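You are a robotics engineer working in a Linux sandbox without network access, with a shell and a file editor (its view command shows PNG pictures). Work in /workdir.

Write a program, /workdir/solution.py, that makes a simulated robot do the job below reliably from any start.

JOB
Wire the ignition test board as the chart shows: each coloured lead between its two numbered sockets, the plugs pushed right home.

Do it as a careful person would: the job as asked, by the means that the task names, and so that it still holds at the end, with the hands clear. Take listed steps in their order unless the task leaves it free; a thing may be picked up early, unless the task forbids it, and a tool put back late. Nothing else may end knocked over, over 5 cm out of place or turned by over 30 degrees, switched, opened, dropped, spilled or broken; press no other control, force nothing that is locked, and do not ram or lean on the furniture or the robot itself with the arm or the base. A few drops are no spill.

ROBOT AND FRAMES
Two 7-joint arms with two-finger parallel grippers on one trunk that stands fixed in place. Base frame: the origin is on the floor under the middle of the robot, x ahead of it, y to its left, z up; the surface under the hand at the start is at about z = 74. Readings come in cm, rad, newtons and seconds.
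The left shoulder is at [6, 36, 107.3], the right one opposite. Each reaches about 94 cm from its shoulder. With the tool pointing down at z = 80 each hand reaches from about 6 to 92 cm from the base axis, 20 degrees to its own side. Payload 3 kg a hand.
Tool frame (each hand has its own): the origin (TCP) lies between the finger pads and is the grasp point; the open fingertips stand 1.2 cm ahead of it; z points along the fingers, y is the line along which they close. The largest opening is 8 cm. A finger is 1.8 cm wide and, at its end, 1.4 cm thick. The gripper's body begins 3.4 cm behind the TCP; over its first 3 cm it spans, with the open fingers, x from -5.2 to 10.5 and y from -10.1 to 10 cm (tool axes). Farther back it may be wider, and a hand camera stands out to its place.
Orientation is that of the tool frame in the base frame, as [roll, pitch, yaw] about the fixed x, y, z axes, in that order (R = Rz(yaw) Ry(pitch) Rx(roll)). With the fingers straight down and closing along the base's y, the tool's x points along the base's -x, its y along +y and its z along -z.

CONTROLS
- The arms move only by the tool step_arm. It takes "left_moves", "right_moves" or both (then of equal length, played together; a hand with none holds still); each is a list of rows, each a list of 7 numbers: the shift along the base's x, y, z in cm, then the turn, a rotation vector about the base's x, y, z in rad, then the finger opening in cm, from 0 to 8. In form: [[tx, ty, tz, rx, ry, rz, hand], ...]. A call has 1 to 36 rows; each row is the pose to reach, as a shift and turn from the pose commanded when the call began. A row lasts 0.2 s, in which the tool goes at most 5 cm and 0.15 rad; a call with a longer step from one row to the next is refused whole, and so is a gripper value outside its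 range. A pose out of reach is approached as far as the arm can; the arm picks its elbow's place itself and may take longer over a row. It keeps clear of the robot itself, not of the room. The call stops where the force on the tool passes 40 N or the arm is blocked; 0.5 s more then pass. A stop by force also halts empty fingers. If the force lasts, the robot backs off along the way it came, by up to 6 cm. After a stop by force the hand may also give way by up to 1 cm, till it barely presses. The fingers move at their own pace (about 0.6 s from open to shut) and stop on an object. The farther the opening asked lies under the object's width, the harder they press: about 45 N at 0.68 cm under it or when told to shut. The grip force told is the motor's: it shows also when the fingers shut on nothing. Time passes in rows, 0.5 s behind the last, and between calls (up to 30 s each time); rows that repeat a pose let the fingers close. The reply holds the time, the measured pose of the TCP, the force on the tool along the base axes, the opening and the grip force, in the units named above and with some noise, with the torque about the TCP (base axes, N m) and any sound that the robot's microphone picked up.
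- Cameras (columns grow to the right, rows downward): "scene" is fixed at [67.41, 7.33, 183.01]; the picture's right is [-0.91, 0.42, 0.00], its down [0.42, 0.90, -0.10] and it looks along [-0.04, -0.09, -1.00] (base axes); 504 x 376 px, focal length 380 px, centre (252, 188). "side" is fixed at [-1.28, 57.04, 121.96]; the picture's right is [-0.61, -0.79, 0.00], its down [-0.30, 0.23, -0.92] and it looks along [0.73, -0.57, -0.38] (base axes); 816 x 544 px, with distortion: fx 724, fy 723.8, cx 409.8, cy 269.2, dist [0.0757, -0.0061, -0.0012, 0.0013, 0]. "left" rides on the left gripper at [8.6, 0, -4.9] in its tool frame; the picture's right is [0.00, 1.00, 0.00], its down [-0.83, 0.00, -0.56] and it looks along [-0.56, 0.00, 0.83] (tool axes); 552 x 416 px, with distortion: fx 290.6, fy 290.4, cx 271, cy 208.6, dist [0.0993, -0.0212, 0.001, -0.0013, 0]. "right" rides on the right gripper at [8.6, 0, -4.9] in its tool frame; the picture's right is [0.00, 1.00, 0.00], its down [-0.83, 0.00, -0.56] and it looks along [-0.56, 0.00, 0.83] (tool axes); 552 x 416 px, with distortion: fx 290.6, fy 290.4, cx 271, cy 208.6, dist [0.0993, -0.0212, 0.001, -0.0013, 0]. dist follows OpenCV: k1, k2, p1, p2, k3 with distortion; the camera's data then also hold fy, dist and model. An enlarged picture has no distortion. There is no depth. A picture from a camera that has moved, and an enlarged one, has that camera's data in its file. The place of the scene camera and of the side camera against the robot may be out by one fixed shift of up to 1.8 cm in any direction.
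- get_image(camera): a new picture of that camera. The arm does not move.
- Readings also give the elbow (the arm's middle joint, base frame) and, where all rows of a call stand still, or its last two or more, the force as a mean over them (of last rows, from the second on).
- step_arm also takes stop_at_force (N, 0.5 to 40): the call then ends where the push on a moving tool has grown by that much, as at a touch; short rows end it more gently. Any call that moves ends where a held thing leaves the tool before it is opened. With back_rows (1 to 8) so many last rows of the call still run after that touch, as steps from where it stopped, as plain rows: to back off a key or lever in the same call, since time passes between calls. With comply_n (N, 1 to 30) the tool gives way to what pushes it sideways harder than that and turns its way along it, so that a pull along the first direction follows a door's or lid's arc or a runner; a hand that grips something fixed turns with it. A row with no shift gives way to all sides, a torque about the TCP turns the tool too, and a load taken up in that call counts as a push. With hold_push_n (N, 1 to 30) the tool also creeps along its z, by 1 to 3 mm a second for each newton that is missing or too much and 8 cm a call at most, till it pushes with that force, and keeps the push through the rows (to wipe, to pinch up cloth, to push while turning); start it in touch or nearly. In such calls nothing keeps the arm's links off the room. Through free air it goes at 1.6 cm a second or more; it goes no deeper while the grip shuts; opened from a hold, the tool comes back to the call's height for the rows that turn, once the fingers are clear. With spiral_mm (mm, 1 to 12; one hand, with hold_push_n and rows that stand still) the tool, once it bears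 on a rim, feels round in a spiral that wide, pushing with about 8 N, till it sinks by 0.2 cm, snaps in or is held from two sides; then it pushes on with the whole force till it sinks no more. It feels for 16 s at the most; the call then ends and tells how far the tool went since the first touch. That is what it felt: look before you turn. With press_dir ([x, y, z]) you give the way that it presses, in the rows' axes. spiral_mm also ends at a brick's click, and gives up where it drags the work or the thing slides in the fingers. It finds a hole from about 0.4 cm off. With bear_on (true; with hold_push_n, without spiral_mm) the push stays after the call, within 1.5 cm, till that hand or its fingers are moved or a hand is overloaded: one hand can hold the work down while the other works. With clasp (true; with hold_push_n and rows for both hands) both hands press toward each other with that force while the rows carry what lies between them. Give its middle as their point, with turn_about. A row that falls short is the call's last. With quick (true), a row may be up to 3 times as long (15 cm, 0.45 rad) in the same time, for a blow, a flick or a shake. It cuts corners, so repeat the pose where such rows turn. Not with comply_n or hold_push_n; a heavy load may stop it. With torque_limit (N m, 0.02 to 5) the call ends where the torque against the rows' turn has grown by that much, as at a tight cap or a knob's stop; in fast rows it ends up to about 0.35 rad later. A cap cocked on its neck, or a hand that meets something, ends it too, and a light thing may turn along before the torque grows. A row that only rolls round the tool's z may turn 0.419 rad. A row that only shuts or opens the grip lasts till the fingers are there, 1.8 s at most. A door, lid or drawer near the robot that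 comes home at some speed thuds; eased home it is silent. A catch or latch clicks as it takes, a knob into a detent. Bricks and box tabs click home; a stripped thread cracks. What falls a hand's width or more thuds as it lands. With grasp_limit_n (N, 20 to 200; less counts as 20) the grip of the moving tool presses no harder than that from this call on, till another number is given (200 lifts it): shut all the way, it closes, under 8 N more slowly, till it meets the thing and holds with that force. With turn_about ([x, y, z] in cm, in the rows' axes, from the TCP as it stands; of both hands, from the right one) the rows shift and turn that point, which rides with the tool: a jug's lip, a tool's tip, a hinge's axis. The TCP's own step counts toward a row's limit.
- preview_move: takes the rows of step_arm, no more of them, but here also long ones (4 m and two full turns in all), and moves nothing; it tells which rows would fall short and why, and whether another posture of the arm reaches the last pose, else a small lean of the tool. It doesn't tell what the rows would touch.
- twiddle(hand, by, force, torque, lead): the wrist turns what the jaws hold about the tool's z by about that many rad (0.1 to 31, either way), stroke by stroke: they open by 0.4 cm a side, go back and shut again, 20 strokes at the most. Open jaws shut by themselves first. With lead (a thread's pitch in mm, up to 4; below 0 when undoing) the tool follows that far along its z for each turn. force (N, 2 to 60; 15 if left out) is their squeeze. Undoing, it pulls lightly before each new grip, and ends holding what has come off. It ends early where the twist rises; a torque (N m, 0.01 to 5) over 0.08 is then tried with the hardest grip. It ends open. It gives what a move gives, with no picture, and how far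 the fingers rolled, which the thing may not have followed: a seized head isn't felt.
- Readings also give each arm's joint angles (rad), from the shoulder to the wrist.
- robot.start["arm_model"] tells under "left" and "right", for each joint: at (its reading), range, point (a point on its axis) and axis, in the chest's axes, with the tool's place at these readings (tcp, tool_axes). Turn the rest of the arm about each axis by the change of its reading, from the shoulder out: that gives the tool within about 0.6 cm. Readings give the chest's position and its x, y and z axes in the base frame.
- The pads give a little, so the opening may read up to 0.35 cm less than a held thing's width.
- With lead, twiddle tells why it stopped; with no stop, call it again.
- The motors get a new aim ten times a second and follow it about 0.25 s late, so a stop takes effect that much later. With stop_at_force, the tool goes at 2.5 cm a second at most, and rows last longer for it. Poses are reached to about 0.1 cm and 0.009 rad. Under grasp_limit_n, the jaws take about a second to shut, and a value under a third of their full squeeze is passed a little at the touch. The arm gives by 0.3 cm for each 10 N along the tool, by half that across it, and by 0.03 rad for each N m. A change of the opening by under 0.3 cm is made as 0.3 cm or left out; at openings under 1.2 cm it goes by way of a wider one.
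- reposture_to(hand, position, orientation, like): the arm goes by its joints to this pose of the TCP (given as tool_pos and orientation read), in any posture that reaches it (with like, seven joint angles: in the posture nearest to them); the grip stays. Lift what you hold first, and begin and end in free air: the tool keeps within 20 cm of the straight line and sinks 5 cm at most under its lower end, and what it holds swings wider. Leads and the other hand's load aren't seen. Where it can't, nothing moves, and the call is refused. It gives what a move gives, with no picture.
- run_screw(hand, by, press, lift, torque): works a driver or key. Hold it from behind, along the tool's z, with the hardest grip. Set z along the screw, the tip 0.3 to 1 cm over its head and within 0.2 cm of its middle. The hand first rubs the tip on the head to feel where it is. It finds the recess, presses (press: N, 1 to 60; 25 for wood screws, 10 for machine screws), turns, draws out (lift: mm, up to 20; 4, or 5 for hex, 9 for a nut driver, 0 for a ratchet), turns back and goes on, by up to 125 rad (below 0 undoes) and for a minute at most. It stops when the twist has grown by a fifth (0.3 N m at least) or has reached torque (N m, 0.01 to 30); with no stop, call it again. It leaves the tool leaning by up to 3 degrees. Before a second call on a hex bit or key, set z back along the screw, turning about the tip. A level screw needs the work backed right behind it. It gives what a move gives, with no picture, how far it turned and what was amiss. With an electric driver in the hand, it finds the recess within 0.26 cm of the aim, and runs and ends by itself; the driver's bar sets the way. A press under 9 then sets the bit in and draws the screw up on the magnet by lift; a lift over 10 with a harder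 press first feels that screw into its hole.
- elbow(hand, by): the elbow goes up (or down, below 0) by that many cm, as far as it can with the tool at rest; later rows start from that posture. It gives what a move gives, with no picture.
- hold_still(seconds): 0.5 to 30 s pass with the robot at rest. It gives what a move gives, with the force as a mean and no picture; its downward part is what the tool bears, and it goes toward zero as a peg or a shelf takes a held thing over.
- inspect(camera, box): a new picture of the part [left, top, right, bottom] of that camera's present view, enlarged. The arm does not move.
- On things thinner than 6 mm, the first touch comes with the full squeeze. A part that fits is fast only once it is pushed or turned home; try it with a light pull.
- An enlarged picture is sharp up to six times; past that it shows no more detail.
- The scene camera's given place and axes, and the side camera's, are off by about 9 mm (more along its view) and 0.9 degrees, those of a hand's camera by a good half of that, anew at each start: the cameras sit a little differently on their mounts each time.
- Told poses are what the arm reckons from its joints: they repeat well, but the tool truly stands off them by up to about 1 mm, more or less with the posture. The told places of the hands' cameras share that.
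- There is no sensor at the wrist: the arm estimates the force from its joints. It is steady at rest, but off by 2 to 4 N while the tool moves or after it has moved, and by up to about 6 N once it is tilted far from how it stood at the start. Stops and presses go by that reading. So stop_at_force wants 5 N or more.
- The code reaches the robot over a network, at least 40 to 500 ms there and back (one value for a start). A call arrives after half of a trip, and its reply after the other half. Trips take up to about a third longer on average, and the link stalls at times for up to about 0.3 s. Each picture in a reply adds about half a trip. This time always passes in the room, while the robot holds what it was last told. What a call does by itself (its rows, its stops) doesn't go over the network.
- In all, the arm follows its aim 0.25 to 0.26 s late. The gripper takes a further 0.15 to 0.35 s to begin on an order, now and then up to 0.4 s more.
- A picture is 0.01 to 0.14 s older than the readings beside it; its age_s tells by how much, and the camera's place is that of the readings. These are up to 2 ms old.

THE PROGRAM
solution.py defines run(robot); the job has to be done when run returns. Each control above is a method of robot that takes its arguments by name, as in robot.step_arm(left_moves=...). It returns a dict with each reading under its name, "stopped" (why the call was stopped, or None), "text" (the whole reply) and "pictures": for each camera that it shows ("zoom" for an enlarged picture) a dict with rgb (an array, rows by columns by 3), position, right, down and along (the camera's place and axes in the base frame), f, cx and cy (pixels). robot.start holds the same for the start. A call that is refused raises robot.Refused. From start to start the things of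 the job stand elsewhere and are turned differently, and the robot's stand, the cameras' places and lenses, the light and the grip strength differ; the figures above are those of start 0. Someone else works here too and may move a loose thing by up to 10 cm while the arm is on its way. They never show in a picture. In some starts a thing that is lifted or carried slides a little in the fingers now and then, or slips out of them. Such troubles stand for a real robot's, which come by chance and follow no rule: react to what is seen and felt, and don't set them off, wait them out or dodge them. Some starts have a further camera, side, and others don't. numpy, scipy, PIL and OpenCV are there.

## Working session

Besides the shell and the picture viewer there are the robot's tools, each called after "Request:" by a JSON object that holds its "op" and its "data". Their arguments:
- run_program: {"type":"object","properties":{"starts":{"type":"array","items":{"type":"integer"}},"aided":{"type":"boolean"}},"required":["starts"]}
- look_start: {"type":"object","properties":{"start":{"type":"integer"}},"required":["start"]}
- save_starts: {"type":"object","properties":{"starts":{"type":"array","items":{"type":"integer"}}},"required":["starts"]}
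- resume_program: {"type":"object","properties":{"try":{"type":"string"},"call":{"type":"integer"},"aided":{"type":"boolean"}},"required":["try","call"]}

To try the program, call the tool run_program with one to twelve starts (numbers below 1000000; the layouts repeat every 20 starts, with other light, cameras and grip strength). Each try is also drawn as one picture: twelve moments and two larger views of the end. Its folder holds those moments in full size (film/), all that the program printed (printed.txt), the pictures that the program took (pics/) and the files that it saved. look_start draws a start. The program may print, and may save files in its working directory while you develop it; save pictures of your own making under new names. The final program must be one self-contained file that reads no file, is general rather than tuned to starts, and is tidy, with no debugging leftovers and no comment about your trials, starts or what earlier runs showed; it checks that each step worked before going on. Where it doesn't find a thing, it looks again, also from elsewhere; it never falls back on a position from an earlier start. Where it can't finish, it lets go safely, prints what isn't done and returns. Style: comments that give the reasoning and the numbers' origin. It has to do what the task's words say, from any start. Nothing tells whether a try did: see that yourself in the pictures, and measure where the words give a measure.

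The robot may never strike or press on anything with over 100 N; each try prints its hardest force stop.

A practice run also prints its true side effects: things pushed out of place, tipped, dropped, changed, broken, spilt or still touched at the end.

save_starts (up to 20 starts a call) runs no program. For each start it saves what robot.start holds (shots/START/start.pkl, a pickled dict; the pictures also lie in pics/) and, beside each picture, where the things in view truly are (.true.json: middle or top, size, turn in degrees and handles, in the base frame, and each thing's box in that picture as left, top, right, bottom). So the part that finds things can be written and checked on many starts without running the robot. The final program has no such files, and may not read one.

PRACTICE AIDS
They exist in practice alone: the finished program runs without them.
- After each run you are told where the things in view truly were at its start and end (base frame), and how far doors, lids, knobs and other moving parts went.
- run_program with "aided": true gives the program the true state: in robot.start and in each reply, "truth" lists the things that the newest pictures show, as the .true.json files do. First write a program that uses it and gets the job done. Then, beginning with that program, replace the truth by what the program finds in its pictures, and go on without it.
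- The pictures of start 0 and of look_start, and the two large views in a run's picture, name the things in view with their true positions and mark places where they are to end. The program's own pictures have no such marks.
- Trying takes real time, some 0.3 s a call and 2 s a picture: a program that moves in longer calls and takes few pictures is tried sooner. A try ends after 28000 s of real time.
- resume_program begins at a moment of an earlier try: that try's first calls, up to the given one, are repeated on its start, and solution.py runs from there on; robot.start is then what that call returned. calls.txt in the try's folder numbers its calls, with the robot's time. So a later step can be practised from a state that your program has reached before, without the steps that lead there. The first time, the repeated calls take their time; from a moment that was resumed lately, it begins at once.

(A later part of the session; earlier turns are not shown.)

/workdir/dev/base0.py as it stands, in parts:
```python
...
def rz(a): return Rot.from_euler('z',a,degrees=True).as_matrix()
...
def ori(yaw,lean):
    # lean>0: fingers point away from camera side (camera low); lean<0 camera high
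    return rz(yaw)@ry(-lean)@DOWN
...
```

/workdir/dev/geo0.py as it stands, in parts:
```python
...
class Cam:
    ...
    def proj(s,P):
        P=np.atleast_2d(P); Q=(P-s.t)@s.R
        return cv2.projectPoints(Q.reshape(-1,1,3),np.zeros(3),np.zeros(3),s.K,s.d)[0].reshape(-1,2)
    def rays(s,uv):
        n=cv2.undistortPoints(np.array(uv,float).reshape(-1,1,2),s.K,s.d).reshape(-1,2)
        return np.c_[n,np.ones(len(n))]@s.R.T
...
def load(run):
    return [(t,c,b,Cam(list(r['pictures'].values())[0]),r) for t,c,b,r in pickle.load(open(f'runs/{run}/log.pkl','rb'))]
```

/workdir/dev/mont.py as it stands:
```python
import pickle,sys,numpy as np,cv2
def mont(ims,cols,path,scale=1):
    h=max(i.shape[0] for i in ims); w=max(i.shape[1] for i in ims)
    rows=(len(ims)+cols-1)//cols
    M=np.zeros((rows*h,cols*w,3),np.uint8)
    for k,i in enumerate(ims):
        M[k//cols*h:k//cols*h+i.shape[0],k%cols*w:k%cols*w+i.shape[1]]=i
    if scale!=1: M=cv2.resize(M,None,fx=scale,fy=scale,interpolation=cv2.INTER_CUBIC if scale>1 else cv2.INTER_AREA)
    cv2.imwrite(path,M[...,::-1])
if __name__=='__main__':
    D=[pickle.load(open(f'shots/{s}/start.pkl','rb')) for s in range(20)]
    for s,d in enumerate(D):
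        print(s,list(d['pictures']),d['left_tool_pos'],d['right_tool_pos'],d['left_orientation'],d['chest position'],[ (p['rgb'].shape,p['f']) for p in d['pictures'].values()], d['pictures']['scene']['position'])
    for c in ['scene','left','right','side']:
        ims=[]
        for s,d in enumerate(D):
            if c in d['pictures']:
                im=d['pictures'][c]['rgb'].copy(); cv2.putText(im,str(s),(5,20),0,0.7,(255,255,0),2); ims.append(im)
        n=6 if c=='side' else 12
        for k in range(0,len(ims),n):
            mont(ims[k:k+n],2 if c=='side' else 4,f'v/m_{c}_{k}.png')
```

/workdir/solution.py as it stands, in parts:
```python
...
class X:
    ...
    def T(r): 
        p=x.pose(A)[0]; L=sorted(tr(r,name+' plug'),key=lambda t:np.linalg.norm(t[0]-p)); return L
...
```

Request:
{"op": "run_program", "data": {"starts": [2,42,82,122], "aided": true}}

```text
start 2: the program ran to its end; ended at 75 s after 61 calls; force stops 0; side effects: none; picture: runs/009_start2/film.png
truly, at the start (base frame, cm): red lead middle [44.7, 30.4, 74.3]; red plug middle [42.8, 18.7, 74.6], turned -177.0 degrees; red plug middle [48.0, 19.1, 74.6], turned 4.0 degrees; blue lead middle [58.8, 31.4, 74.3]; blue plug middle [54.2, 20.5, 74.6], turned 170.0 degrees; blue plug middle [59.3, 19.6, 74.6], turned 170.0 degrees; white lead middle [70.7, 30.4, 74.2]; white plug middle [64.5, 20.7, 74.6], turned 153.0 degrees; white plug middle [69.2, 18.3, 74.6], turned -27.0 degrees; yellow lead middle [40.1, -47.3, 74.3]; yellow plug middle [41.5, -35.6, 74.6], turned 160.0 degrees; yellow plug middle [46.4, -37.3, 74.6], turned -19.0 degrees; green lead middle [51.9, -43.5, 74.3]; green plug middle [51.2, -31.7, 74.6], turned 171.0 degrees; green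 plug middle [56.3, -32.5, 74.6], turned -9.0 degrees; black lead middle [64.1, -47.5, 74.3]
truly, at the end (base frame, cm): red lead middle [41.6, 14.5, 77.7]; red plug middle [47.9, 9.1, 79.5], turned -70.0 degrees; red plug middle [53.0, 19.0, 74.6], turned 88.0 degrees; blue lead middle [58.9, 31.4, 74.3]; blue plug middle [55.5, 20.5, 74.6], turned -2.0 degrees; blue plug middle [59.3, 19.6, 74.6], turned 170.0 degrees; white lead middle [70.7, 30.4, 74.2]; white plug middle [64.5, 20.7, 74.6], turned 153.0 degrees; white plug middle [69.2, 18.3, 74.6], turned -27.0 degrees; yellow lead middle [40.1, -47.3, 74.3]; yellow plug middle [41.5, -35.6, 74.6], turned 160.0 degrees; yellow plug middle [46.4, -37.3, 74.6], turned -19.0 degrees; green lead middle [51.9, -43.5, 74.3]; green plug middle [51.2, -31.7, 74.6], turned 171.0 degrees; green plug middle [56.3, -32.5, 74.6], turned -9.0 degrees; black lead middle [64.1, -47.5, 74.3]

start 42: the program ran to its end; ended at 70 s after 46 calls; force stops 0; side effects: none; picture: runs/009_start42/film.png
truly, at the start (base frame, cm): red lead middle [44.7, 30.4, 74.3]; red plug middle [42.8, 18.7, 74.6], turned -177.0 degrees; red plug middle [48.0, 19.1, 74.6], turned 4.0 degrees; blue lead middle [58.8, 31.4, 74.3]; blue plug middle [54.2, 20.5, 74.6], turned 170.0 degrees; blue plug middle [59.3, 19.6, 74.6], turned 170.0 degrees; white lead middle [70.7, 30.3, 74.2]; white plug middle [64.5, 20.7, 74.6], turned 153.0 degrees; white plug middle [69.2, 18.3, 74.6], turned -27.0 degrees; yellow lead middle [40.1, -47.3, 74.3]; yellow plug middle [41.5, -35.6, 74.6], turned 160.0 degrees; yellow plug middle [46.4, -37.3, 74.6], turned -19.0 degrees; green lead middle [51.9, -43.5, 74.3]; green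 plug middle [51.2, -31.7, 74.6], turned 171.0 degrees; green plug middle [56.3, -32.6, 74.6], turned -9.0 degrees; black lead middle [64.1, -47.5, 74.3]
truly, at the end (base frame, cm): red lead middle [34.2, 4.1, 73.6]; red plug middle [39.1, 14.7, 75.0], turned 126.0 degrees; red plug middle [41.9, -3.3, 78.5], turned -123.0 degrees; blue lead middle [58.8, 31.4, 74.3]; blue plug middle [54.2, 20.5, 74.6], turned 170.0 degrees; blue plug middle [59.3, 19.6, 74.6], turned 170.0 degrees; white lead middle [70.7, 30.3, 74.2]; white plug middle [64.5, 20.7, 74.6], turned 153.0 degrees; white plug middle [69.2, 18.3, 74.6], turned -27.0 degrees; yellow lead middle [40.1, -47.3, 74.3]; yellow plug middle [41.5, -35.6, 74.6], turned 160.0 degrees; yellow plug middle [46.4, -37.3, 74.6], turned -19.0 degrees; green lead middle [51.9, -43.5, 74.3]; green plug middle [51.2, -31.7, 74.6], turned 171.0 degrees; green plug middle [56.3, -32.6, 74.6], turned -9.0 degrees; black lead middle [64.1, -47.5, 74.3]

start 82: the program ran to its end; ended at 41 s after 34 calls; force stops 0; side effects: tb yellow b is still touched; tb yellow lead is still touched; picture: runs/009_start82/film.png
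truly, at the start (base frame, cm): red lead middle [44.7, 30.4, 74.3]; red plug middle [42.8, 18.7, 74.6], turned -177.0 degrees; red plug middle [48.0, 19.1, 74.6], turned 4.0 degrees; blue lead middle [58.8, 31.4, 74.3]; blue plug middle [54.2, 20.5, 74.6], turned 170.0 degrees; blue plug middle [59.3, 19.6, 74.6], turned 170.0 degrees; white lead middle [70.7, 30.4, 74.2]; white plug middle [64.5, 20.7, 74.6], turned 153.0 degrees; white plug middle [69.2, 18.3, 74.6], turned -27.0 degrees; yellow lead middle [40.1, -47.3, 74.3]; yellow plug middle [41.5, -35.6, 74.6], turned 160.0 degrees; yellow plug middle [46.4, -37.3, 74.6], turned -19.0 degrees; green lead middle [51.9, -43.5, 74.3]; green plug middle [51.2, -31.7, 74.6], turned 171.0 degrees; green plug middle [56.3, -32.5, 74.6], turned -9.0 degrees; black lead middle [64.1, -47.5, 74.3]
truly, at the end (base frame, cm): red lead middle [44.7, 30.4, 74.3]; red plug middle [42.8, 18.7, 74.6], turned -177.0 degrees; red plug middle [48.0, 19.1, 74.6], turned 4.0 degrees; blue lead middle [58.8, 31.4, 74.3]; blue plug middle [54.2, 20.5, 74.6], turned 170.0 degrees; blue plug middle [59.3, 19.6, 74.6], turned 170.0 degrees; white lead middle [70.7, 30.4, 74.2]; white plug middle [64.5, 20.7, 74.6], turned 153.0 degrees; white plug middle [69.2, 18.3, 74.6], turned -27.0 degrees; yellow lead middle [47.1, -44.5, 82.8]; yellow plug middle [40.9, -34.9, 74.6], turned 17.0 degrees; yellow plug middle [47.0, -34.7, 93.9], turned 9.0 degrees; green lead middle [51.9, -43.5, 74.3]; green plug middle [51.2, -31.7, 74.6], turned 171.0 degrees; green plug middle [56.3, -32.5, 74.6], turned -9.0 degrees; black lead middle [64.1, -47.5, 74.3]

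start 122: the program ran to its end; ended at 112 s after 76 calls; force stops 0; side effects: none; picture: runs/009_start122/film.png
truly, at the start (base frame, cm): red lead middle [44.7, 30.4, 74.3]; red plug middle [42.8, 18.7, 74.6], turned -177.0 degrees; red plug middle [48.0, 19.1, 74.6], turned 4.0 degrees; blue lead middle [58.8, 31.4, 74.3]; blue plug middle [54.2, 20.5, 74.6], turned 170.0 degrees; blue plug middle [59.3, 19.6, 74.6], turned 170.0 degrees; white lead middle [70.7, 30.3, 74.2]; white plug middle [64.5, 20.7, 74.6], turned 153.0 degrees; white plug middle [69.2, 18.3, 74.6], turned -27.0 degrees; yellow lead middle [40.1, -47.3, 74.3]; yellow plug middle [41.5, -35.6, 74.6], turned 160.0 degrees; yellow plug middle [46.4, -37.3, 74.6], turned -19.0 degrees; green lead middle [51.9, -43.5, 74.3]; green plug middle [51.2, -31.7, 74.6], turned 171.0 degrees; green plug middle [56.3, -32.6, 74.6], turned -9.0 degrees; black lead middle [64.1, -47.5, 74.3]
truly, at the end (base frame, cm): red lead middle [53.8, 16.3, 75.3]; red plug middle [45.8, 9.6, 78.5], turned 150.0 degrees; red plug middle [43.6, 22.2, 74.6], turned -127.0 degrees; blue lead middle [58.8, 31.4, 74.3]; blue plug middle [54.2, 20.5, 74.6], turned 170.0 degrees; blue plug middle [59.3, 19.6, 74.6], turned -162.0 degrees; white lead middle [70.7, 30.3, 74.2]; white plug middle [64.5, 20.7, 74.6], turned 153.0 degrees; white plug middle [69.2, 18.3, 74.6], turned -27.0 degrees; yellow lead middle [40.1, -47.3, 74.3]; yellow plug middle [41.5, -35.6, 74.6], turned 160.0 degrees; yellow plug middle [46.4, -37.3, 74.6], turned -19.0 degrees; green lead middle [51.9, -43.5, 74.3]; green plug middle [51.2, -31.7, 74.6], turned 171.0 degrees; green plug middle [56.3, -32.6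, 74.6], turned -9.0 degrees; black lead middle [64.1, -47.5, 74.3]
```

```bash
cd /workdir; for s in 2 42 82 122; do echo == $s; tail -n +5 runs/009_start$s/my.txt | cut -c1-260; done
```

```text
== 2
1.09
tip [-2.41382918 -0.05469143  0.67239388]
pre [([47.2, 19.7, 94.0], -173.0, 90), ([48.9, 19.1, 74.6], 3.0, 90)] [47.   19.65 94.  ]
[([47.2, 19.7, 94.0], -173.0, 90), ([48.8, 19.1, 74.6], 3.0, 90)]
B 0.44 [-2.0, -0.6, -2.4] [3.5, 0.1, 0.4]
q [0.374, 0.154, -0.443, 2.538, 1.435, 1.426, -2.677] [-0.41, 1.407, 1.389, 1.993, 1.59, 0.234, 0.061] [18.58, 34.8, 137.41] [38.08, -41.1, 111.01]
caged [([47.2, 19.7, 94.0], -175.0, 90), ([48.9, 19.1, 74.6], 2.0, 90)] [47.2 19.7 94. ]
A 1.09
post [([47.2, 19.6, 94.0], -176.0, 90), ([48.9, 19.1, 74.6], 2.0, 90)]
hover [([47.9, 9.0, 81.9], -63.0, 1), ([47.6, 18.1, 75.0], 75.0, 68)] [47.9    9.117 82.15 ]
  !! left [48.3  9.1 79.2] [] stopped in row 7 (left hand): the force on the tool changed by as much as was asked; the commanded p
(0.35, 0) tip [ 0.53 -0.08 -0.03] [-0.3, -1.1, 1.4] False [([48.4, 9.0, 80.1], -65.0, 8)] [47.9    9.117]
  !! left [48.2  9.1 79.2] [] stopped in row 8 (left hand): the force on the tool changed by as much as was asked; the commanded p
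(0.25, 0) tip [ 0.12 -0.2  -0.39] [-0.7, -3.2, 3.7] False [([48.0, 8.9, 79.7], -66.0, 8)] [47.9    9.117]
  !! left [48.1  9.1 79.2] [] stopped in row 8 (left hand): the force on the tool changed by as much as was asked; the commanded p
(0.15, 0) tip [ 0.14 -0.21 -0.42] [0.6, -3.7, 1.0] False [([48.0, 8.9, 79.7], -68.0, 8)] [47.9    9.117]
  !! left [47.9  9.1 79.2] [] stopped in row 7 (left hand): the force on the tool changed by as much as was asked; the commanded p
(0, 0) tip [ 0.08 -0.11 -0.49] [0.5, -0.9, 2.4] False [([47.9, 9.0, 79.7], -70.0, 6)] [47.9    9.117]
  !! left [47.9  9.1 79.2] [] stopped in row 8 (left hand): the force on the tool changed by as much as was asked; the commanded p
final tip [ 0.   -0.04 -0.59] [0.0, 1.3, 2.5] False [([47.9, 9.1, 79.5], -70.0, 4)] [47.9    9.117]
end [([47.9, 9.1, 79.5], -70.0, 3), ([53.0, 19.0, 74.6], 88.0, 90)]
== 42
1.09
tip [-2.44495179 -0.01401447  0.67295666]
pre [([47.1, 19.6, 93.8], 105.0, 103), ([42.1, 18.5, 74.6], 173.0, 90)] [47.   19.65 94.  ]
[([47.1, 19.6, 93.8], 107.0, 103), ([42.1, 18.5, 74.6], 173.0, 90)]
B 0.42 [2.8, 1.0, -2.0] [-3.9, 2.3, -2.4]
q [0.438, 0.162, -0.504, 2.534, 1.436, 1.438, -2.679] [-0.417, 1.426, 1.398, 1.998, 1.592, 0.211, 0.044] [18.8, 34.39, 137.32] [38.1, -41.29, 110.51]
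caged [([47.0, 19.6, 93.8], 107.0, 103), ([42.1, 18.5, 74.6], 168.0, 90)] [47.1 19.6 93.8]
A 1.12
post [([47.2, 19.6, 93.8], 109.0, 103), ([42.1, 18.5, 74.6], 168.0, 90)]
hover [([40.8, -4.3, 82.2], -65.0, 13), ([39.5, 14.7, 75.0], -28.0, 69)] [40.775 -4.203 82.15 ]
  !! left  [] stopped in row 5 (left hand): it sank and bears again, or is held from two sides; the commanded pose
   TEXT ['the left tool went since the first touch: [0.8, 0.17, -0.93]', 'stopped in row 5 (left hand): it sank and bears again, or is held from two sides; the commanded pose is now the measured one']
15.699999999999996
(0.25, 0.2) tip [ 1.04  0.36 -0.98] [-1.0, 2.1, 2.2] False [([41.8, -3.9, 79.3], -74.0, 25)] [40.775 -4.203]
end [([41.9, -3.3, 78.5], -123.0, 90), ([39.1, 14.7, 75.0], 126.0, 71)]
== 82
1.07
tip [-2.43514897  0.02830293  0.65254942]
pre [([47.1, -34.8, 94.0], 8.0, 90), ([40.9, -34.9, 74.6], 16.0, 90)] [ 47.   -34.85  94.  ]
[([47.1, -34.8, 94.0], 8.0, 90), ([40.9, -34.9, 74.6], 16.0, 90)]
B 0.44 [4.2, 0.5, 0.7] [-1.5, 0.2, 0.2]
q [0.361, 0.321, -0.819, 2.389, 1.178, 1.735, -2.751] [0.065, 1.415, 1.328, 1.518, 1.634, 0.23, 0.108] [22.49, -36.2, 135.51] [36.9, 26.01, 110.19]
caged [([47.0, -34.8, 94.0], 9.0, 91)] [ 47.1 -34.8  94. ]
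A 1.09
post [([47.0, -34.7, 94.0], 9.0, 91)]
  !! left [ 40.   17.4 103. ] ['left hand out of reach, approached as far as the arm can: row 2 (row 2: joint 2, 5 at its end (1 is at the shoulder); short by 0.9 cm and 0.052 rad)'] 
Traceback (most recent call last):
  File "solution.py", line 60, in run
    try: run2(robot)
         ~~~~^^^^^^^
  File "solution.py", line 115, in run2
    x.go(B,[40,-7.6-sg*25,103],ori(0,0))
    ~~~~^^^^^^^^^^^^^^^^^^^^^^^^^^^^^^^^
  File "solution.py", line 70, in go
    if 'out of reach' in r['text'] and not k.get('stop_at_force'): raise RuntimeError('reach')
                                                                   ^^^^^^^^^^^^^^^^^^^^^^^^^^^
RuntimeError: reach
== 122
1.08
tip [-2.504475    0.02079801  0.64745347]
pre [([47.0, 19.7, 94.0], 8.0, 90), ([48.9, 19.1, 74.6], 3.0, 90)] [47.   19.65 94.  ]
[([47.0, 19.7, 94.0], 15.0, 91), ([48.9, 19.1, 74.6], 3.0, 90)]
B 0.42 [0.0, -2.7, 3.9] [-0.7, 2.1, 1.3]
q [0.272, 0.143, -0.339, 2.538, 1.414, 1.41, 0.473] [-0.412, 1.398, 1.388, 1.998, 1.595, 0.236, 0.058] [18.52, 35.31, 137.5] [38.01, -41.11, 111.19]
caged [([47.0, 19.6, 94.0], 17.0, 91), ([48.8, 19.1, 74.6], 3.0, 90)] [47.  19.7 94. ]
A 1.1
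post [([47.0, 19.6, 94.0], 18.0, 91), ([48.8, 19.1, 74.6], 3.0, 90)]
hover [([47.7, 9.0, 82.1], -147.0, 2), ([47.7, 18.2, 75.0], -155.0, 69)] [47.9    9.117 82.15 ]
  !! left [48.   9.3 79.2] [] stopped in row 8 (left hand): the force on the tool changed by as much as was asked; the commanded p
(0.2, 0.2) tip [ 0.13  0.17 -0.92] [-0.8, 0.4, 1.0] True [([47.9, 9.2, 79.2], -148.0, 4)] [47.9    9.117]
  pull 0.0 0.5 False  pull 0.84 1.0 True  pull 0.72 2.2 False  pull 0.95 -0.6 False  pull 1.19 0.2 False  pull 1.56 0.4 False  pull 1.7 0.6 False  pull 1.98 -0.3 False
pulled tip [0.13 0.14 1.06] [-0.3, -0.8, -0.3] False [([47.9, 9.2, 81.2], -148.0, 4)] [47.9    9.117]
  !! left [47.6  8.9 79.2] [] stopped in row 6 (left hand): the force on the tool changed by as much as was asked; the commanded p
(-0.2, -0.2) tip [-0.21 -0.24 -0.01] [0.0, -0.1, -0.5] False [([47.6, 8.8, 80.1], -149.0, 4)] [47.9    9.117]
  !! left [48.   8.9 79.2] [] stopped in row 6 (left hand): the force on the tool changed by as much as was asked; the commanded p
(0.15, -0.15) tip [ 0.08 -0.16 -0.02] [-1.0, -0.4, 1.0] False [([47.9, 8.9, 80.1], -149.0, 4)] [47.9    9.117]
  !! left [47.8  9.1 79.2] [] stopped in row 6 (left hand): the force on the tool changed by as much as was asked; the commanded p
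(0, 0) tip [ 0.08  0.   -0.1 ] [0.8, 1.7, 2.6] False [([47.9, 9.0, 80.0], -149.0, 4)] [47.9    9.117]
  !! left [47.8  9.1 79.2] [] stopped in row 7 (left hand): the force on the tool changed by as much as was asked; the commanded p
final tip [-0.03 -0.08 -0.03] [-0.7, -0.6, 0.2] False [([47.8, 9.0, 80.1], -148.0, 5)] [47.9    9.117]
end [([45.8, 9.6, 78.5], 150.0, 89), ([43.6, 22.2, 74.6], -127.0, 90)]
```

```bash
cd /workdir && cat > dev/lg.py <<'E'
import sys; sys.path.insert(0,'dev')
from geo0 import *
from mont import mont
# usage: lg.py out cols width run:idx,idx ...
ims=[]; W=int(sys.argv[3])
for a in sys.argv[4:]:
    run,idx=a.split(':'); L=load(run)
    for i in (range(len(L)) if idx=='all' else map(int,idx.split(','))):
        im=L[i][3].rgb.copy(); im=cv2.resize(im,(W,W*3//4),interpolation=cv2.INTER_AREA); cv2.putText(im,f'{run} {i} {L[i][0]} {L[i][1]}',(3,12),0,0.45,(0,255,255),1); ims.append(im)
mont(ims,int(sys.argv[2]),sys.argv[1])
E
python3 dev/lg.py v/a.png 4 440 009_start2:0,1,2,3,4,5,7,9,10,11,12,14 009_start42:2,3,11,12 009_start82:2,3,7,11
```

```text
(no output)
```

View /workdir/v/a.png

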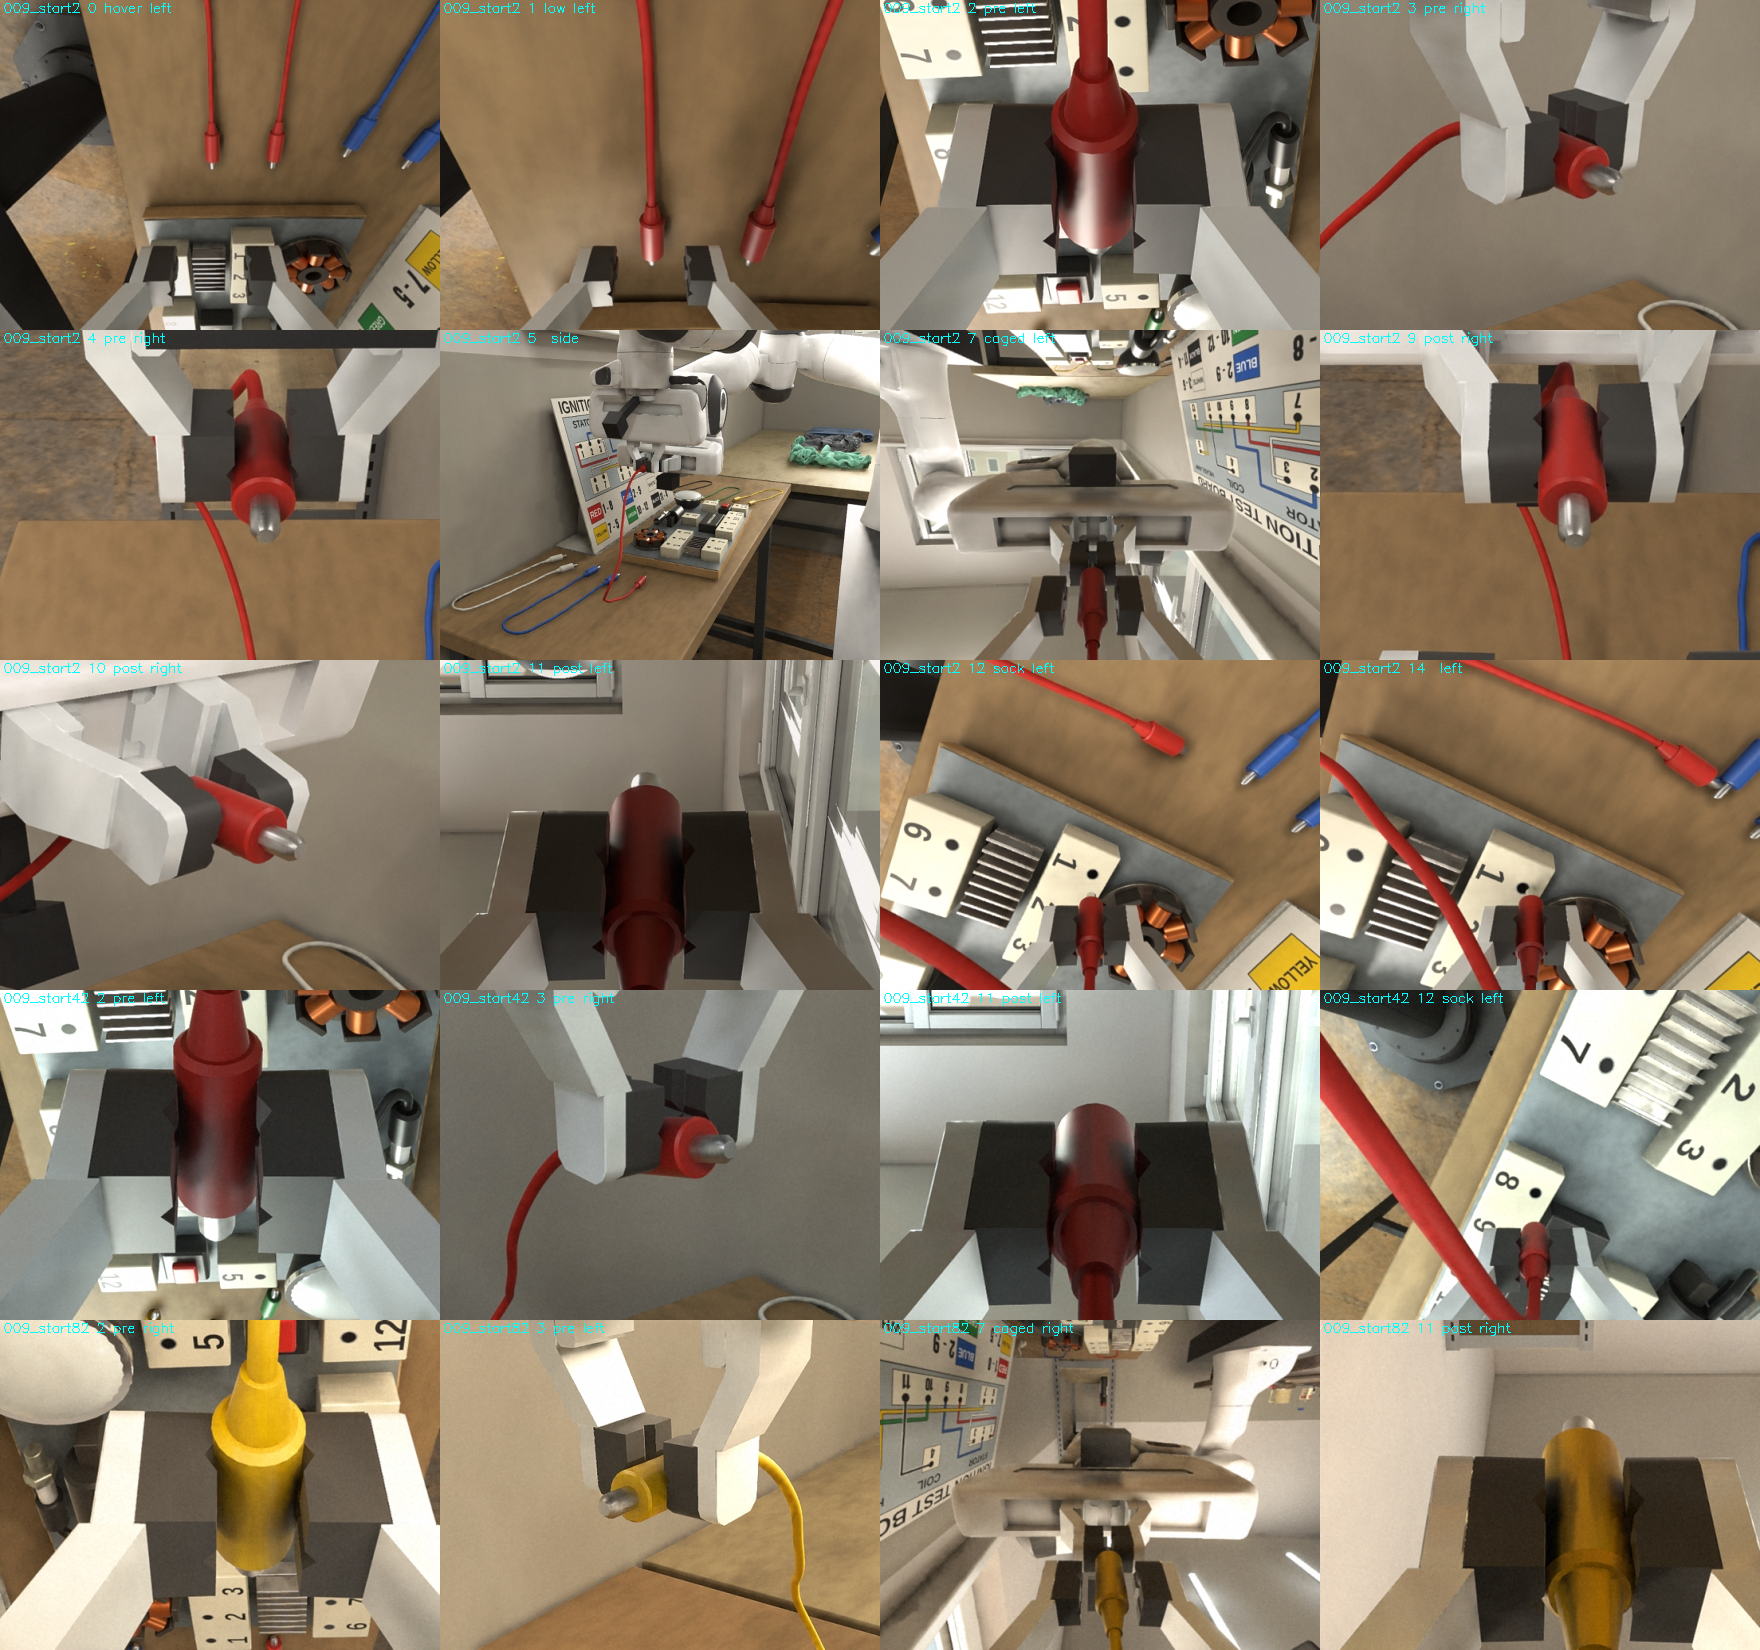

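```bash
cd /workdir && head -4 runs/009_start2/my.txt; head -4 runs/009_start82/my.txt; cat runs/009_start82/calls.txt | cut -c1-150 | head -40; cat > dev/kin.py <<'E'
import numpy as np,pickle
from scipy.spatial.transform import Rotation as Rot
S=pickle.load(open('/workdir/shots/0/start.pkl','rb'))
class Arm:
    def __init__(s,h,st=S):
        m=st['arm_model'][h]; s.at=np.array(m['at']); s.rng=np.array(m['range']); s.p=np.array(m['point'])+st['chest position']; s.a=np.array(m['axis']); s.a/=np.linalg.norm(s.a,axis=1)[:,None]
        s.tcp=np.array(m['tcp'])+st['chest position']; s.R=np.array(m['tool_axes']).T
    def fk(s,q):
        R=np.eye(3); t=np.zeros(3); P=[];A=[]
        for i in range(7):
            p=R@s.p[i]+t; a=R@s.a[i]; P.append(p); A.append(a)
            r=Rot.from_rotvec(a*(q[i]-s.at[i])).as_matrix(); R=r@R; t=r@(t-p)+p
        return R@s.tcp+t,R@s.R,np.array(P),np.array(A)
    def ik(s,p,R,q,like=None,it=100):
        q=np.array(q,float)
        for k in range(it):
            t,r,P,A=s.fk(q); e=np.r_[(p-t)/30,Rot.from_matrix(R@r.T).as_rotvec()]
            J=np.r_[np.cross(A,t-P).T/30,A.T]; Ji=J.T@np.linalg.inv(J@J.T+1e-4*np.eye(6)); dq=Ji@e
            if like is not None: dq+=(np.eye(7)-Ji@J)@(like-q)*.3
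            dq*=min(1,.3/np.abs(dq).max()); q=np.clip(q+dq,s.rng[:,0],s.rng[:,1])
            if np.abs(dq).max()<1e-4: break
        return q,np.linalg.norm(e)
E
python3 - <<'E'
import sys,pickle,numpy as np
for i in range(20):
    s=pickle.load(open(f'/workdir/shots/{i}/start.pkl','rb'))
    print(i,s['chest position'],s['arm_model']['left']['point'][0],s['left_tool_pos'],s['right_tool_pos'],np.round(s['left_orientation'],2),np.round(s['right_orientation'],2))
E
```

```text
left [ 40  30 103] [39.96, 30.03, 103.0] [0.131, -0.593, 0.044, 2.752, 0.03, 0.983, 0.15] [-4.8, 37.01, 138.1]
right [ 40 -35 103] [39.99, -35.01, 103.03] [0.065, -0.611, -0.035, 2.763, -0.023, 0.99, 0.047] [-5.41, -37.0, 137.9]
left [42.79 18.9  86.  ] [42.83, 18.8, 86.03] [0.449, 0.026, -0.012, 2.707, -0.007, 0.408, -1.077] [14.19, 32.2, 138.7]
right [47.  -0.6 94. ] [47.03, -0.66, 93.97] [0.298, 0.333, 0.072, 2.412, 1.906, 1.408, 0.368] [23.19, -30.11, 134.53]
left [ 40  30 103] [39.95, 30.08, 102.93] [0.216, -0.597, -0.044, 2.756, -0.028, 0.979, 0.195] [-4.62, 38.71, 138.1]
right [ 40 -35 103] [40.0, -35.04, 102.97] [0.106, -0.614, -0.079, 2.765, -0.052, 0.991, 0.07] [-5.41, -37.9, 137.9]
right [ 46.33 -37.49  86.  ] [46.31, -37.48, 86.06] [0.314, 0.019, -0.349, 2.717, 0.021, 0.407, -1.295] [14.8, -36.1, 138.82]
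left [ 47.  -14.6  94. ] [47.03, -14.69, 94.16] [0.536, 0.487, 0.145, 2.138, 2.138, 1.213, 0.394] [24.28, 23.79, 131.4]
1 2.1 s step_arm
2 6.4 s step_arm
3 6.6 s get_image
4 8.4 s step_arm
5 8.7 s get_image
6 9.7 s step_arm
7 11.4 s step_arm
8 12.8 s step_arm
9 14.7 s step_arm
10 15.7 s step_arm
11 15.9 s inspect
12 18.4 s step_arm
13 18.6 s inspect
14 21.1 s step_arm
15 21.3 s inspect
16 23.1 s step_arm
17 24.1 s step_arm
18 24.3 s get_image
19 24.7 s get_image
20 26.3 s step_arm
21 27.6 s step_arm
22 30.6 s step_arm
23 31.5 s step_arm
24 31.9 s get_image
25 32.2 s get_image
26 33.8 s step_arm
27 35.5 s step_arm
28 36.6 s step_arm
29 36.9 s inspect
30 38.9 s step_arm
31 39.2 s inspect
32 39.5 s inspect
33 40.8 s step_arm
34 41.1 s get_image
0 [-0.0, -0.01, 107.3] [6.0, 36.0, 0.0] [51.68, 23.6, 100.19] [56.25, -29.98, 104.88] [-3.14  0.    3.14] [ 3.14  0.   -3.14]
1 [0.02, -0.02, 107.3] [6.0, 36.0, 0.0] [52.21, 27.84, 102.44] [45.39, -17.21, 99.02] [ 3.14  0.   -3.14] [3.14 0.   3.14]
2 [0.0, -0.02, 107.28] [6.0, 36.0, 0.0] [53.69, 22.3, 106.07] [52.16, -23.89, 102.37] [-3.14  0.    3.14] [ 3.14 -0.    3.14]
3 [-0.01, 0.0, 107.28] [6.0, 36.0, 0.0] [49.81, 12.53, 104.33] [55.55, -39.59, 108.82] [3.14 0.   3.14] [-3.14  0.   -3.14]
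4 [0.01, -0.0, 107.31] [6.0, 36.0, 0.0] [59.25, 26.81, 107.69] [56.38, -25.25, 100.63] [-3.14  0.    3.14] [-3.14  0.    3.14]
5 [0.01, 0.01, 107.3] [6.0, 36.0, 0.0] [46.94, 32.29, 107.98] [40.81, -4.72, 105.21] [ 3.14  0.   -3.14] [-3.14  0.    3.14]
6 [0.03, -0.01, 107.3] [6.0, 36.0, 0.0] [55.98, 37.96, 103.7] [60.69, -15.48, 109.52] [ 3.14 -0.   -3.14] [-3.14  0.   -3.14]
7 [0.01, 0.01, 107.3] [6.0, 36.0, 0.0] [47.48, 27.12, 106.49] [47.16, -11.26, 105.12] [-3.14  0.   -3.14] [ 3.14  0.   -3.14]
8 [-0.01, -0.01, 107.29] [6.0, 36.0, 0.0] [50.85, 14.61, 100.38] [47.76, -32.04, 100.41] [3.14 0.   3.14] [-3.14 -0.   -3.14]
9 [-0.01, -0.0, 107.31] [6.0, 36.0, 0.0] [54.1, 25.68, 103.5] [54.05, -27.15, 100.34] [3.14 0.   3.14] [ 3.14  0.   -3.14]
10 [0.0, 0.0, 107.3] [6.0, 36.0, 0.0] [47.88, 8.3, 105.07] [45.92, -23.51, 107.15] [ 3.14  0.   -3.14] [-3.14 -0.   -3.14]
11 [-0.01, -0.0, 107.3] [6.0, 36.0, 0.0] [57.84, 22.86, 104.61] [51.13, -19.29, 106.83] [3.14 0.   3.14] [-3.14  0.    3.14]
12 [-0.01, -0.0, 107.3] [6.0, 36.0, 0.0] [52.69, 22.98, 101.53] [46.29, -25.59, 98.76] [-3.14  0.    3.14] [-3.14  0.   -3.14]
13 [-0.0, -0.01, 107.3] [6.0, 36.0, 0.0] [53.54, 21.54, 99.33] [58.28, -29.92, 109.13] [-3.14  0.   -3.14] [-3.14  0.    3.14]
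14 [0.01, -0.01, 107.3] [6.0, 36.0, 0.0] [52.31, 37.04, 105.1] [51.0, -14.8, 104.76] [-3.14  0.    3.14] [-3.14 -0.   -3.14]
15 [-0.0, -0.0, 107.31] [6.0, 36.0, 0.0] [47.66, 9.16, 106.28] [56.69, -35.67, 100.02] [-3.14  0.   -3.14] [3.14 0.   3.14]
16 [-0.01, -0.01, 107.29] [6.0, 36.0, 0.0] [43.95, 20.42, 102.91] [47.34, -10.73, 102.84] [-3.14 -0.    3.14] [-3.14  0.    3.14]
17 [-0.01, 0.01, 107.3] [6.0, 36.0, 0.0] [50.03, 22.13, 99.59] [47.9, -22.37, 106.63] [ 3.14  0.   -3.14] [3.14 0.   3.14]
18 [-0.01, -0.0, 107.31] [6.0, 36.0, 0.0] [61.73, 23.73, 103.58] [46.0, -24.09, 107.68] [-3.14  0.    3.14] [3.14 0.   3.14]
19 [0.0, -0.0, 107.28] [6.0, 36.0, 0.0] [51.35, 14.79, 104.54] [53.34, -34.82, 109.34] [-3.14  0.   -3.14] [ 3.14  0.   -3.14]
```

```bash
cd /workdir && cat > dev/t4.py <<'E'
import sys; sys.path.insert(0,'dev')
from kin import *
from base0 import ori,rz
np.set_printoptions(precision=2,suppress=True,linewidth=150)
a=Arm('right')
def path(a,q,p,R,n=20):
    p0,R0,_,_=a.fk(q); rv=Rot.from_matrix(R@R0.T).as_rotvec()
    for k in range(1,n+1): q,e=a.ik(p0+(p-p0)*k/n,Rot.from_rotvec(rv*k/n).as_matrix()@R0,q)
    print(p,q,round(e,3),a.fk(q)[2][3]); return q
q=np.array([0.065, -0.611, -0.035, 2.763, -0.023, 0.99, 0.047]); RB=ori(-90,-90)
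q=path(a,q,np.array([47,-.6,94]),RB)
q=path(a,q,np.array([39,9.4,91]),rz(-35)@RB)
q=path(a,q,np.array([47,12.4,94]),RB)
q=path(a,q,np.array([47,17,94]),RB)
for P in ([47,17,94],[34,31,94],[58,31,94],[58,10,94],[34,10,94]):
  print(P)
  q0=np.array([0.471,0.335,0.175,2.293,2.119,1.229,0.401])
  for q3 in np.arange(-.6,1.7,.3):
    like=q0.copy(); like[2]=q3
    q=q0.copy()
    for k in range(6):
        q,e=a.ik(np.array(P),RB,q,like); like=q.copy(); like[2]=q3
    print('  ',q,round(e,3),a.fk(q)[2][3],a.fk(q)[2][4]); q0=q
E
python3 dev/t4.py
```

```text
[47.  -0.6 94. ] [0.32 0.33 0.05 2.41 1.91 1.42 0.37] 0.0 [ 23.1  -29.88 134.44]
[39.   9.4 91. ] [-0.27  0.71  1.04  2.55  2.86  1.22 -0.52] 0.001 [ 30.83 -35.56 128.51]
[47.  12.4 94. ] [-0.27  0.76  0.97  2.15  1.88  0.83  0.21] 0.0 [ 32.   -36.06 127.07]
[47 17 94] [-0.15  0.82  0.96  2.04  1.92  0.77  0.19] 0.0 [ 33.08 -33.31 125.35]
[47, 17, 94]
   [ 1.26  0.59 -0.57  2.12  2.37  1.43  0.57] 0.0 [ 17.46 -15.12 129.64] [ 42.27  -3.7  101.41]
   [ 1.    0.53 -0.31  2.11  2.29  1.33  0.49] 0.0 [ 20.34 -18.1  130.54] [ 42.84  -3.7  101.75]
   [ 0.72  0.51 -0.01  2.09  2.21  1.23  0.42] 0.0 [ 23.1  -21.11 130.8 ] [ 43.38  -3.7  102.01]
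   [0.44 0.54 0.29 2.08 2.14 1.13 0.36] 0.0 [ 25.76 -24.15 130.44] [ 43.89  -3.7  102.22]
   [0.16 0.61 0.59 2.06 2.06 1.   0.3 ] 0.0 [ 28.65 -27.61 129.28] [ 44.44  -3.7  102.41]
   [-0.09  0.76  0.88  2.04  1.96  0.83  0.22] 0.0 [ 32.02 -31.89 126.6 ] [ 45.12  -3.7  102.59]
   [-0.28  1.01  1.14  2.02  1.82  0.59  0.12] 0.0 [ 35.55 -36.78 121.19] [ 45.91  -3.7  102.73]
   [-0.4   1.35  1.36  2.    1.64  0.28  0.05] 0.0 [ 37.89 -40.75 112.5 ] [ 46.59  -3.7  102.78]
[34, 31, 94]
   [ 1.6   0.66 -0.57  1.99  2.7   1.19  0.54] 0.0 [  9.58 -10.94 127.92] [ 29.48  10.3  101.54]
   [ 1.36  0.6  -0.31  1.98  2.63  1.12  0.43] 0.0 [ 13.5  -12.76 128.97] [ 30.34  10.3  101.99]
   [ 1.08  0.58 -0.01  1.96  2.56  1.05  0.32] 0.0 [ 17.47 -14.76 129.29] [ 31.23  10.3  102.34]
   [0.8  0.6  0.29 1.94 2.49 0.97 0.21] 0.0 [ 21.33 -16.84 128.85] [ 32.13  10.3  102.59]
   [0.53 0.68 0.59 1.92 2.43 0.87 0.09] 0.0 [ 25.51 -19.27 127.44] [ 33.2   10.3  102.76]
   [ 0.29  0.85  0.88  1.89  2.36  0.73 -0.07] 0.0 [ 30.25 -22.26 124.31] [ 34.61  10.3  102.77]
   [ 0.1   1.1   1.13  1.85  2.29  0.53 -0.29] 0.0 [ 34.87 -25.54 118.42] [ 36.53  10.3  102.42]
   [ 0.    1.42  1.34  1.78  2.29  0.31 -0.6 ] 0.0 [ 37.53 -27.95 110.09] [ 38.97  10.3  101.25]
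[58, 31, 94]
   [ 1.18  1.05 -0.58  1.35  2.48  1.21  0.88] 0.0 [ 21.99  -9.27 117.09] [51.21 10.3  99.59]
   [ 0.99  0.98 -0.31  1.32  2.31  1.11  0.79] 0.0 [ 24.78 -11.7  118.39] [ 51.76  10.3  100.19]
   [ 0.79  0.96 -0.01  1.3   2.14  1.    0.71] 0.0 [ 27.58 -14.33 118.74] [ 52.27  10.3  100.67]
   [0.59 0.99 0.29 1.28 1.97 0.87 0.65] 0.0 [ 30.16 -16.91 118.18] [ 52.7   10.3  101.01]
   [0.41 1.06 0.59 1.27 1.77 0.73 0.6 ] 0.0 [ 32.54 -19.45 116.69] [ 53.01  10.3  101.24]
   [0.26 1.19 0.88 1.26 1.54 0.57 0.59] 0.0 [ 34.63 -21.88 114.18] [ 53.12  10.3  101.32]
   [0.14 1.36 1.16 1.28 1.24 0.4  0.63] 0.0 [ 36.18 -23.98 110.65] [ 52.81  10.3  101.1 ]
   [0.08 1.54 1.37 1.32 0.86 0.26 0.77] 0.0 [ 36.9  -25.46 106.64] [ 51.86  10.3  100.29]
[58, 10, 94]
   [ 1.    0.71 -0.58  1.94  2.21  1.54  0.67] 0.0 [ 23.65 -16.67 126.83] [ 52.55 -10.7  100.9 ]
   [ 0.76  0.64 -0.31  1.93  2.1   1.42  0.6 ] 0.0 [ 25.9  -20.39 127.96] [ 53.01 -10.7  101.24]
   [ 0.5   0.62 -0.01  1.92  1.99  1.3   0.55] 0.0 [ 28.02 -24.14 128.3 ] [ 53.39 -10.7  101.49]
   [0.23 0.64 0.29 1.91 1.88 1.17 0.51] 0.0 [ 30.02 -27.88 127.88] [ 53.71 -10.7  101.67]
   [-0.02  0.72  0.59  1.9   1.76  1.03  0.48] 0.0 [ 32.08 -31.96 126.54] [ 53.97 -10.7  101.81]
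   [-0.25  0.87  0.88  1.89  1.6   0.84  0.46] 0.0 [ 34.24 -36.63 123.69] [ 54.13 -10.7  101.9 ]
   [-0.42  1.1   1.13  1.9   1.38  0.6   0.48] 0.0 [ 36.16 -41.44 118.58] [ 53.96 -10.7  101.81]
   [-0.53  1.35  1.31  1.93  1.07  0.38  0.59] 0.0 [ 37.06 -44.88 112.14] [ 53.09 -10.7  101.29]
[34, 10, 94]
   [ 1.37  0.29 -0.58  2.58  2.38  1.44  0.33] 0.0 [ 13.52 -21.68 135.67] [ 31.12 -10.7  102.31]
   [ 1.09  0.25 -0.31  2.57  2.35  1.39  0.29] 0.0 [ 15.39 -23.41 135.93] [ 31.5  -10.7  102.43]
   [ 0.78  0.24 -0.01  2.56  2.32  1.34  0.25] 0.0 [ 17.12 -25.06 135.99] [ 31.84 -10.7  102.52]
   [0.47 0.26 0.29 2.55 2.29 1.28 0.21] 0.0 [ 18.82 -26.74 135.87] [ 32.19 -10.7  102.6 ]
   [0.17 0.3  0.59 2.54 2.25 1.22 0.16] 0.0 [ 20.85 -28.82 135.49] [ 32.61 -10.7  102.68]
   [-0.13  0.4   0.88  2.53  2.21  1.12  0.09] 0.0 [ 23.77 -31.96 134.4 ] [ 33.23 -10.7  102.76]
   [-0.39  0.61  1.13  2.5   2.14  0.93 -0.03] 0.0 [ 28.26 -37.18 131.17] [ 34.29 -10.7  102.79]
   [-0.55  0.91  1.28  2.47  2.08  0.68 -0.19] 0.0 [ 32.7  -43.02 124.75] [ 35.7  -10.7  102.63]
```

```bash
cd /workdir && python3 - <<'E'
import pickle,numpy as np
from scipy.spatial.transform import Rotation as Rot
np.set_printoptions(precision=2,suppress=True,linewidth=170)
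for i in range(0,20,2):
    s=pickle.load(open(f'/workdir/shots/{i}/start.pkl','rb'))
    for h in ('left','right'):
        p=s['pictures'][h]; R=Rot.from_euler('xyz',s[h+'_orientation']).as_matrix()
        print(i,h,p['rgb'].shape,R.T@(np.array(p['position'])-s[h+'_tool_pos']),R.T@p['along'],R.T@p['right'],round(p['f']),round(p['cx']),round(p['cy']),np.array(p.get('dist',[0])))
print({k:v for k,v in p.items() if k!='rgb'})
E
python3 - <<'E'
import sys; sys.path.insert(0,'/workdir/dev')
import os; os.chdir('/workdir')
from geo0 import *
L=load('003_start2')
for i in (13,14): print({k:v for k,v in list(L[i][4]['pictures'].values())[0].items() if k!='rgb'},L[i][2],L[i][3].rgb.shape)
a,b=L[13][3],L[14][3]
# pixel convention: warp normal into zoom and register
H,W=b.rgb.shape[:2]; uv=np.stack(np.meshgrid(np.arange(W),np.arange(H)),-1).reshape(-1,2)
m=a.proj(b.t+b.rays(uv)*10).astype(np.float32).reshape(H,W,2)
w=cv2.remap(a.rgb,m[...,0],m[...,1],cv2.INTER_CUBIC)
g=lambda x:cv2.GaussianBlur(x[...,1].astype(np.float32),(0,0),2.5)
M=np.eye(2,3,dtype=np.float32); cc,M=cv2.findTransformECC(g(b.rgb),g(w),M,cv2.MOTION_TRANSLATION); print(cc,M[:,2],b.K[0,0]/a.K[0,0])
E
```

```text
0 left (416, 552, 3) [ 8.63 -0.1  -4.94] [-0.56  0.    0.83] [ 0.  1. -0.] 291 271 209 [ 0.1  -0.02  0.   -0.    0.  ]
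0 right (416, 552, 3) [ 8.57  0.   -4.96] [-0.56  0.    0.83] [ 0.  1. -0.] 291 271 209 [ 0.1  -0.02  0.   -0.    0.  ]
2 left (416, 552, 3) [ 8.52 -0.09 -4.93] [-0.56 -0.    0.83] [0. 1. 0.] 291 271 209 [ 0.1  -0.02  0.   -0.    0.  ]
2 right (416, 552, 3) [ 8.59  0.06 -4.93] [-0.56 -0.    0.83] [0. 1. 0.] 291 271 209 [ 0.1  -0.02  0.   -0.    0.  ]
4 left (416, 552, 3) [ 8.68 -0.07 -4.98] [-0.56  0.    0.83] [ 0.  1. -0.] 291 271 209 [ 0.1  -0.02  0.   -0.    0.  ]
4 right (416, 552, 3) [ 8.48 -0.05 -4.86] [-0.56  0.    0.83] [ 0.  1. -0.] 291 271 209 [ 0.1  -0.02  0.   -0.    0.  ]
6 left (416, 552, 3) [ 8.58  0.05 -4.9 ] [-0.56  0.    0.83] [-0.  1. -0.] 291 271 209 [ 0.1  -0.02  0.   -0.    0.  ]
6 right (416, 552, 3) [ 8.63  0.02 -4.95] [-0.56 -0.    0.83] [-0.  1. -0.] 291 271 209 [ 0.1  -0.02  0.   -0.    0.  ]
8 left (416, 552, 3) [ 8.67 -0.04 -4.94] [-0.56 -0.    0.83] [0. 1. 0.] 291 271 209 [ 0.1  -0.02  0.   -0.    0.  ]
8 right (416, 552, 3) [ 8.6  -0.02 -4.96] [-0.56 -0.    0.83] [-0.  1.  0.] 291 271 209 [ 0.1  -0.02  0.   -0.    0.  ]
10 left (416, 552, 3) [ 8.53  0.05 -4.93] [-0.56 -0.    0.83] [0. 1. 0.] 291 271 209 [ 0.1  -0.02  0.   -0.    0.  ]
10 right (416, 552, 3) [ 8.64  0.01 -4.92] [-0.56  0.    0.83] [ 0.  1. -0.] 291 271 209 [ 0.1  -0.02  0.   -0.    0.  ]
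12 left (416, 552, 3) [ 8.51  0.   -4.96] [-0.56  0.    0.83] [ 0.  1. -0.] 291 271 209 [ 0.1  -0.02  0.   -0.    0.  ]
12 right (416, 552, 3) [ 8.63  0.03 -4.94] [-0.56 -0.    0.83] [0. 1. 0.] 291 271 209 [ 0.1  -0.02  0.   -0.    0.  ]
14 left (416, 552, 3) [ 8.51  0.04 -4.91] [-0.56 -0.    0.83] [-0.  1.  0.] 291 271 209 [ 0.1  -0.02  0.   -0.    0.  ]
14 right (416, 552, 3) [ 8.61  0.05 -4.9 ] [-0.56 -0.    0.83] [-0.  1. -0.] 291 271 209 [ 0.1  -0.02  0.   -0.    0.  ]
16 left (416, 552, 3) [ 8.66 -0.07 -4.94] [-0.56  0.    0.83] [-0.  1. -0.] 291 271 209 [ 0.1  -0.02  0.   -0.    0.  ]
16 right (416, 552, 3) [ 8.58 -0.03 -4.99] [-0.56 -0.    0.83] [-0.  1. -0.] 291 271 209 [ 0.1  -0.02  0.   -0.    0.  ]
18 left (416, 552, 3) [ 8.54 -0.03 -4.9 ] [-0.56 -0.    0.83] [-0.  1.  0.] 291 271 209 [ 0.1  -0.02  0.   -0.    0.  ]
18 right (416, 552, 3) [ 8.59  0.01 -4.95] [-0.56  0.    0.83] [-0.  1. -0.] 291 271 209 [ 0.1  -0.02  0.   -0.    0.  ]
{'position': array([ 37.41, -24.08, 112.63]), 'right': array([0., 1., 0.]), 'down': array([ 0.83, -0.  ,  0.56]), 'along': array([ 0.56,  0.  , -0.83]), 'f': 290.6, 'cx': 271.0, 'cy': 208.6, 'fy': 290.4, 'dist': array([ 0.1 , -0.02,  0.  , -0.  ,  0.  ]), 'model': 'radial', 'age_s': 0.046}
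{'position': array([46.04, 19.51, 89.85]), 'right': array([-1.    , -0.0019, -0.0062]), 'down': array([-0.0019,  1.    ,  0.0091]), 'along': array([ 0.0062,  0.0092, -0.9999]), 'f': 290.6, 'cx': 271.0, 'cy': 208.6, 'fy': 290.4, 'dist': array([ 0.0993, -0.0212,  0.001 , -0.0013,  0.    ]), 'model': 'radial', 'age_s': 0.029} None (416, 552, 3)
{'position': array([46.03, 19.48, 89.85]), 'right': array([-1.    , -0.0014, -0.006 ]), 'down': array([-0.0015,  1.    ,  0.0097]), 'along': array([ 0.006 ,  0.0097, -0.9999]), 'f': 811.2, 'cx': 275.6, 'cy': 218.5, 'age_s': 0.016} [171, 130, 371, 280] (417, 552, 3)
0.9770394319769449 [-1.0765667   0.02071854] 2.7914659325533377
```

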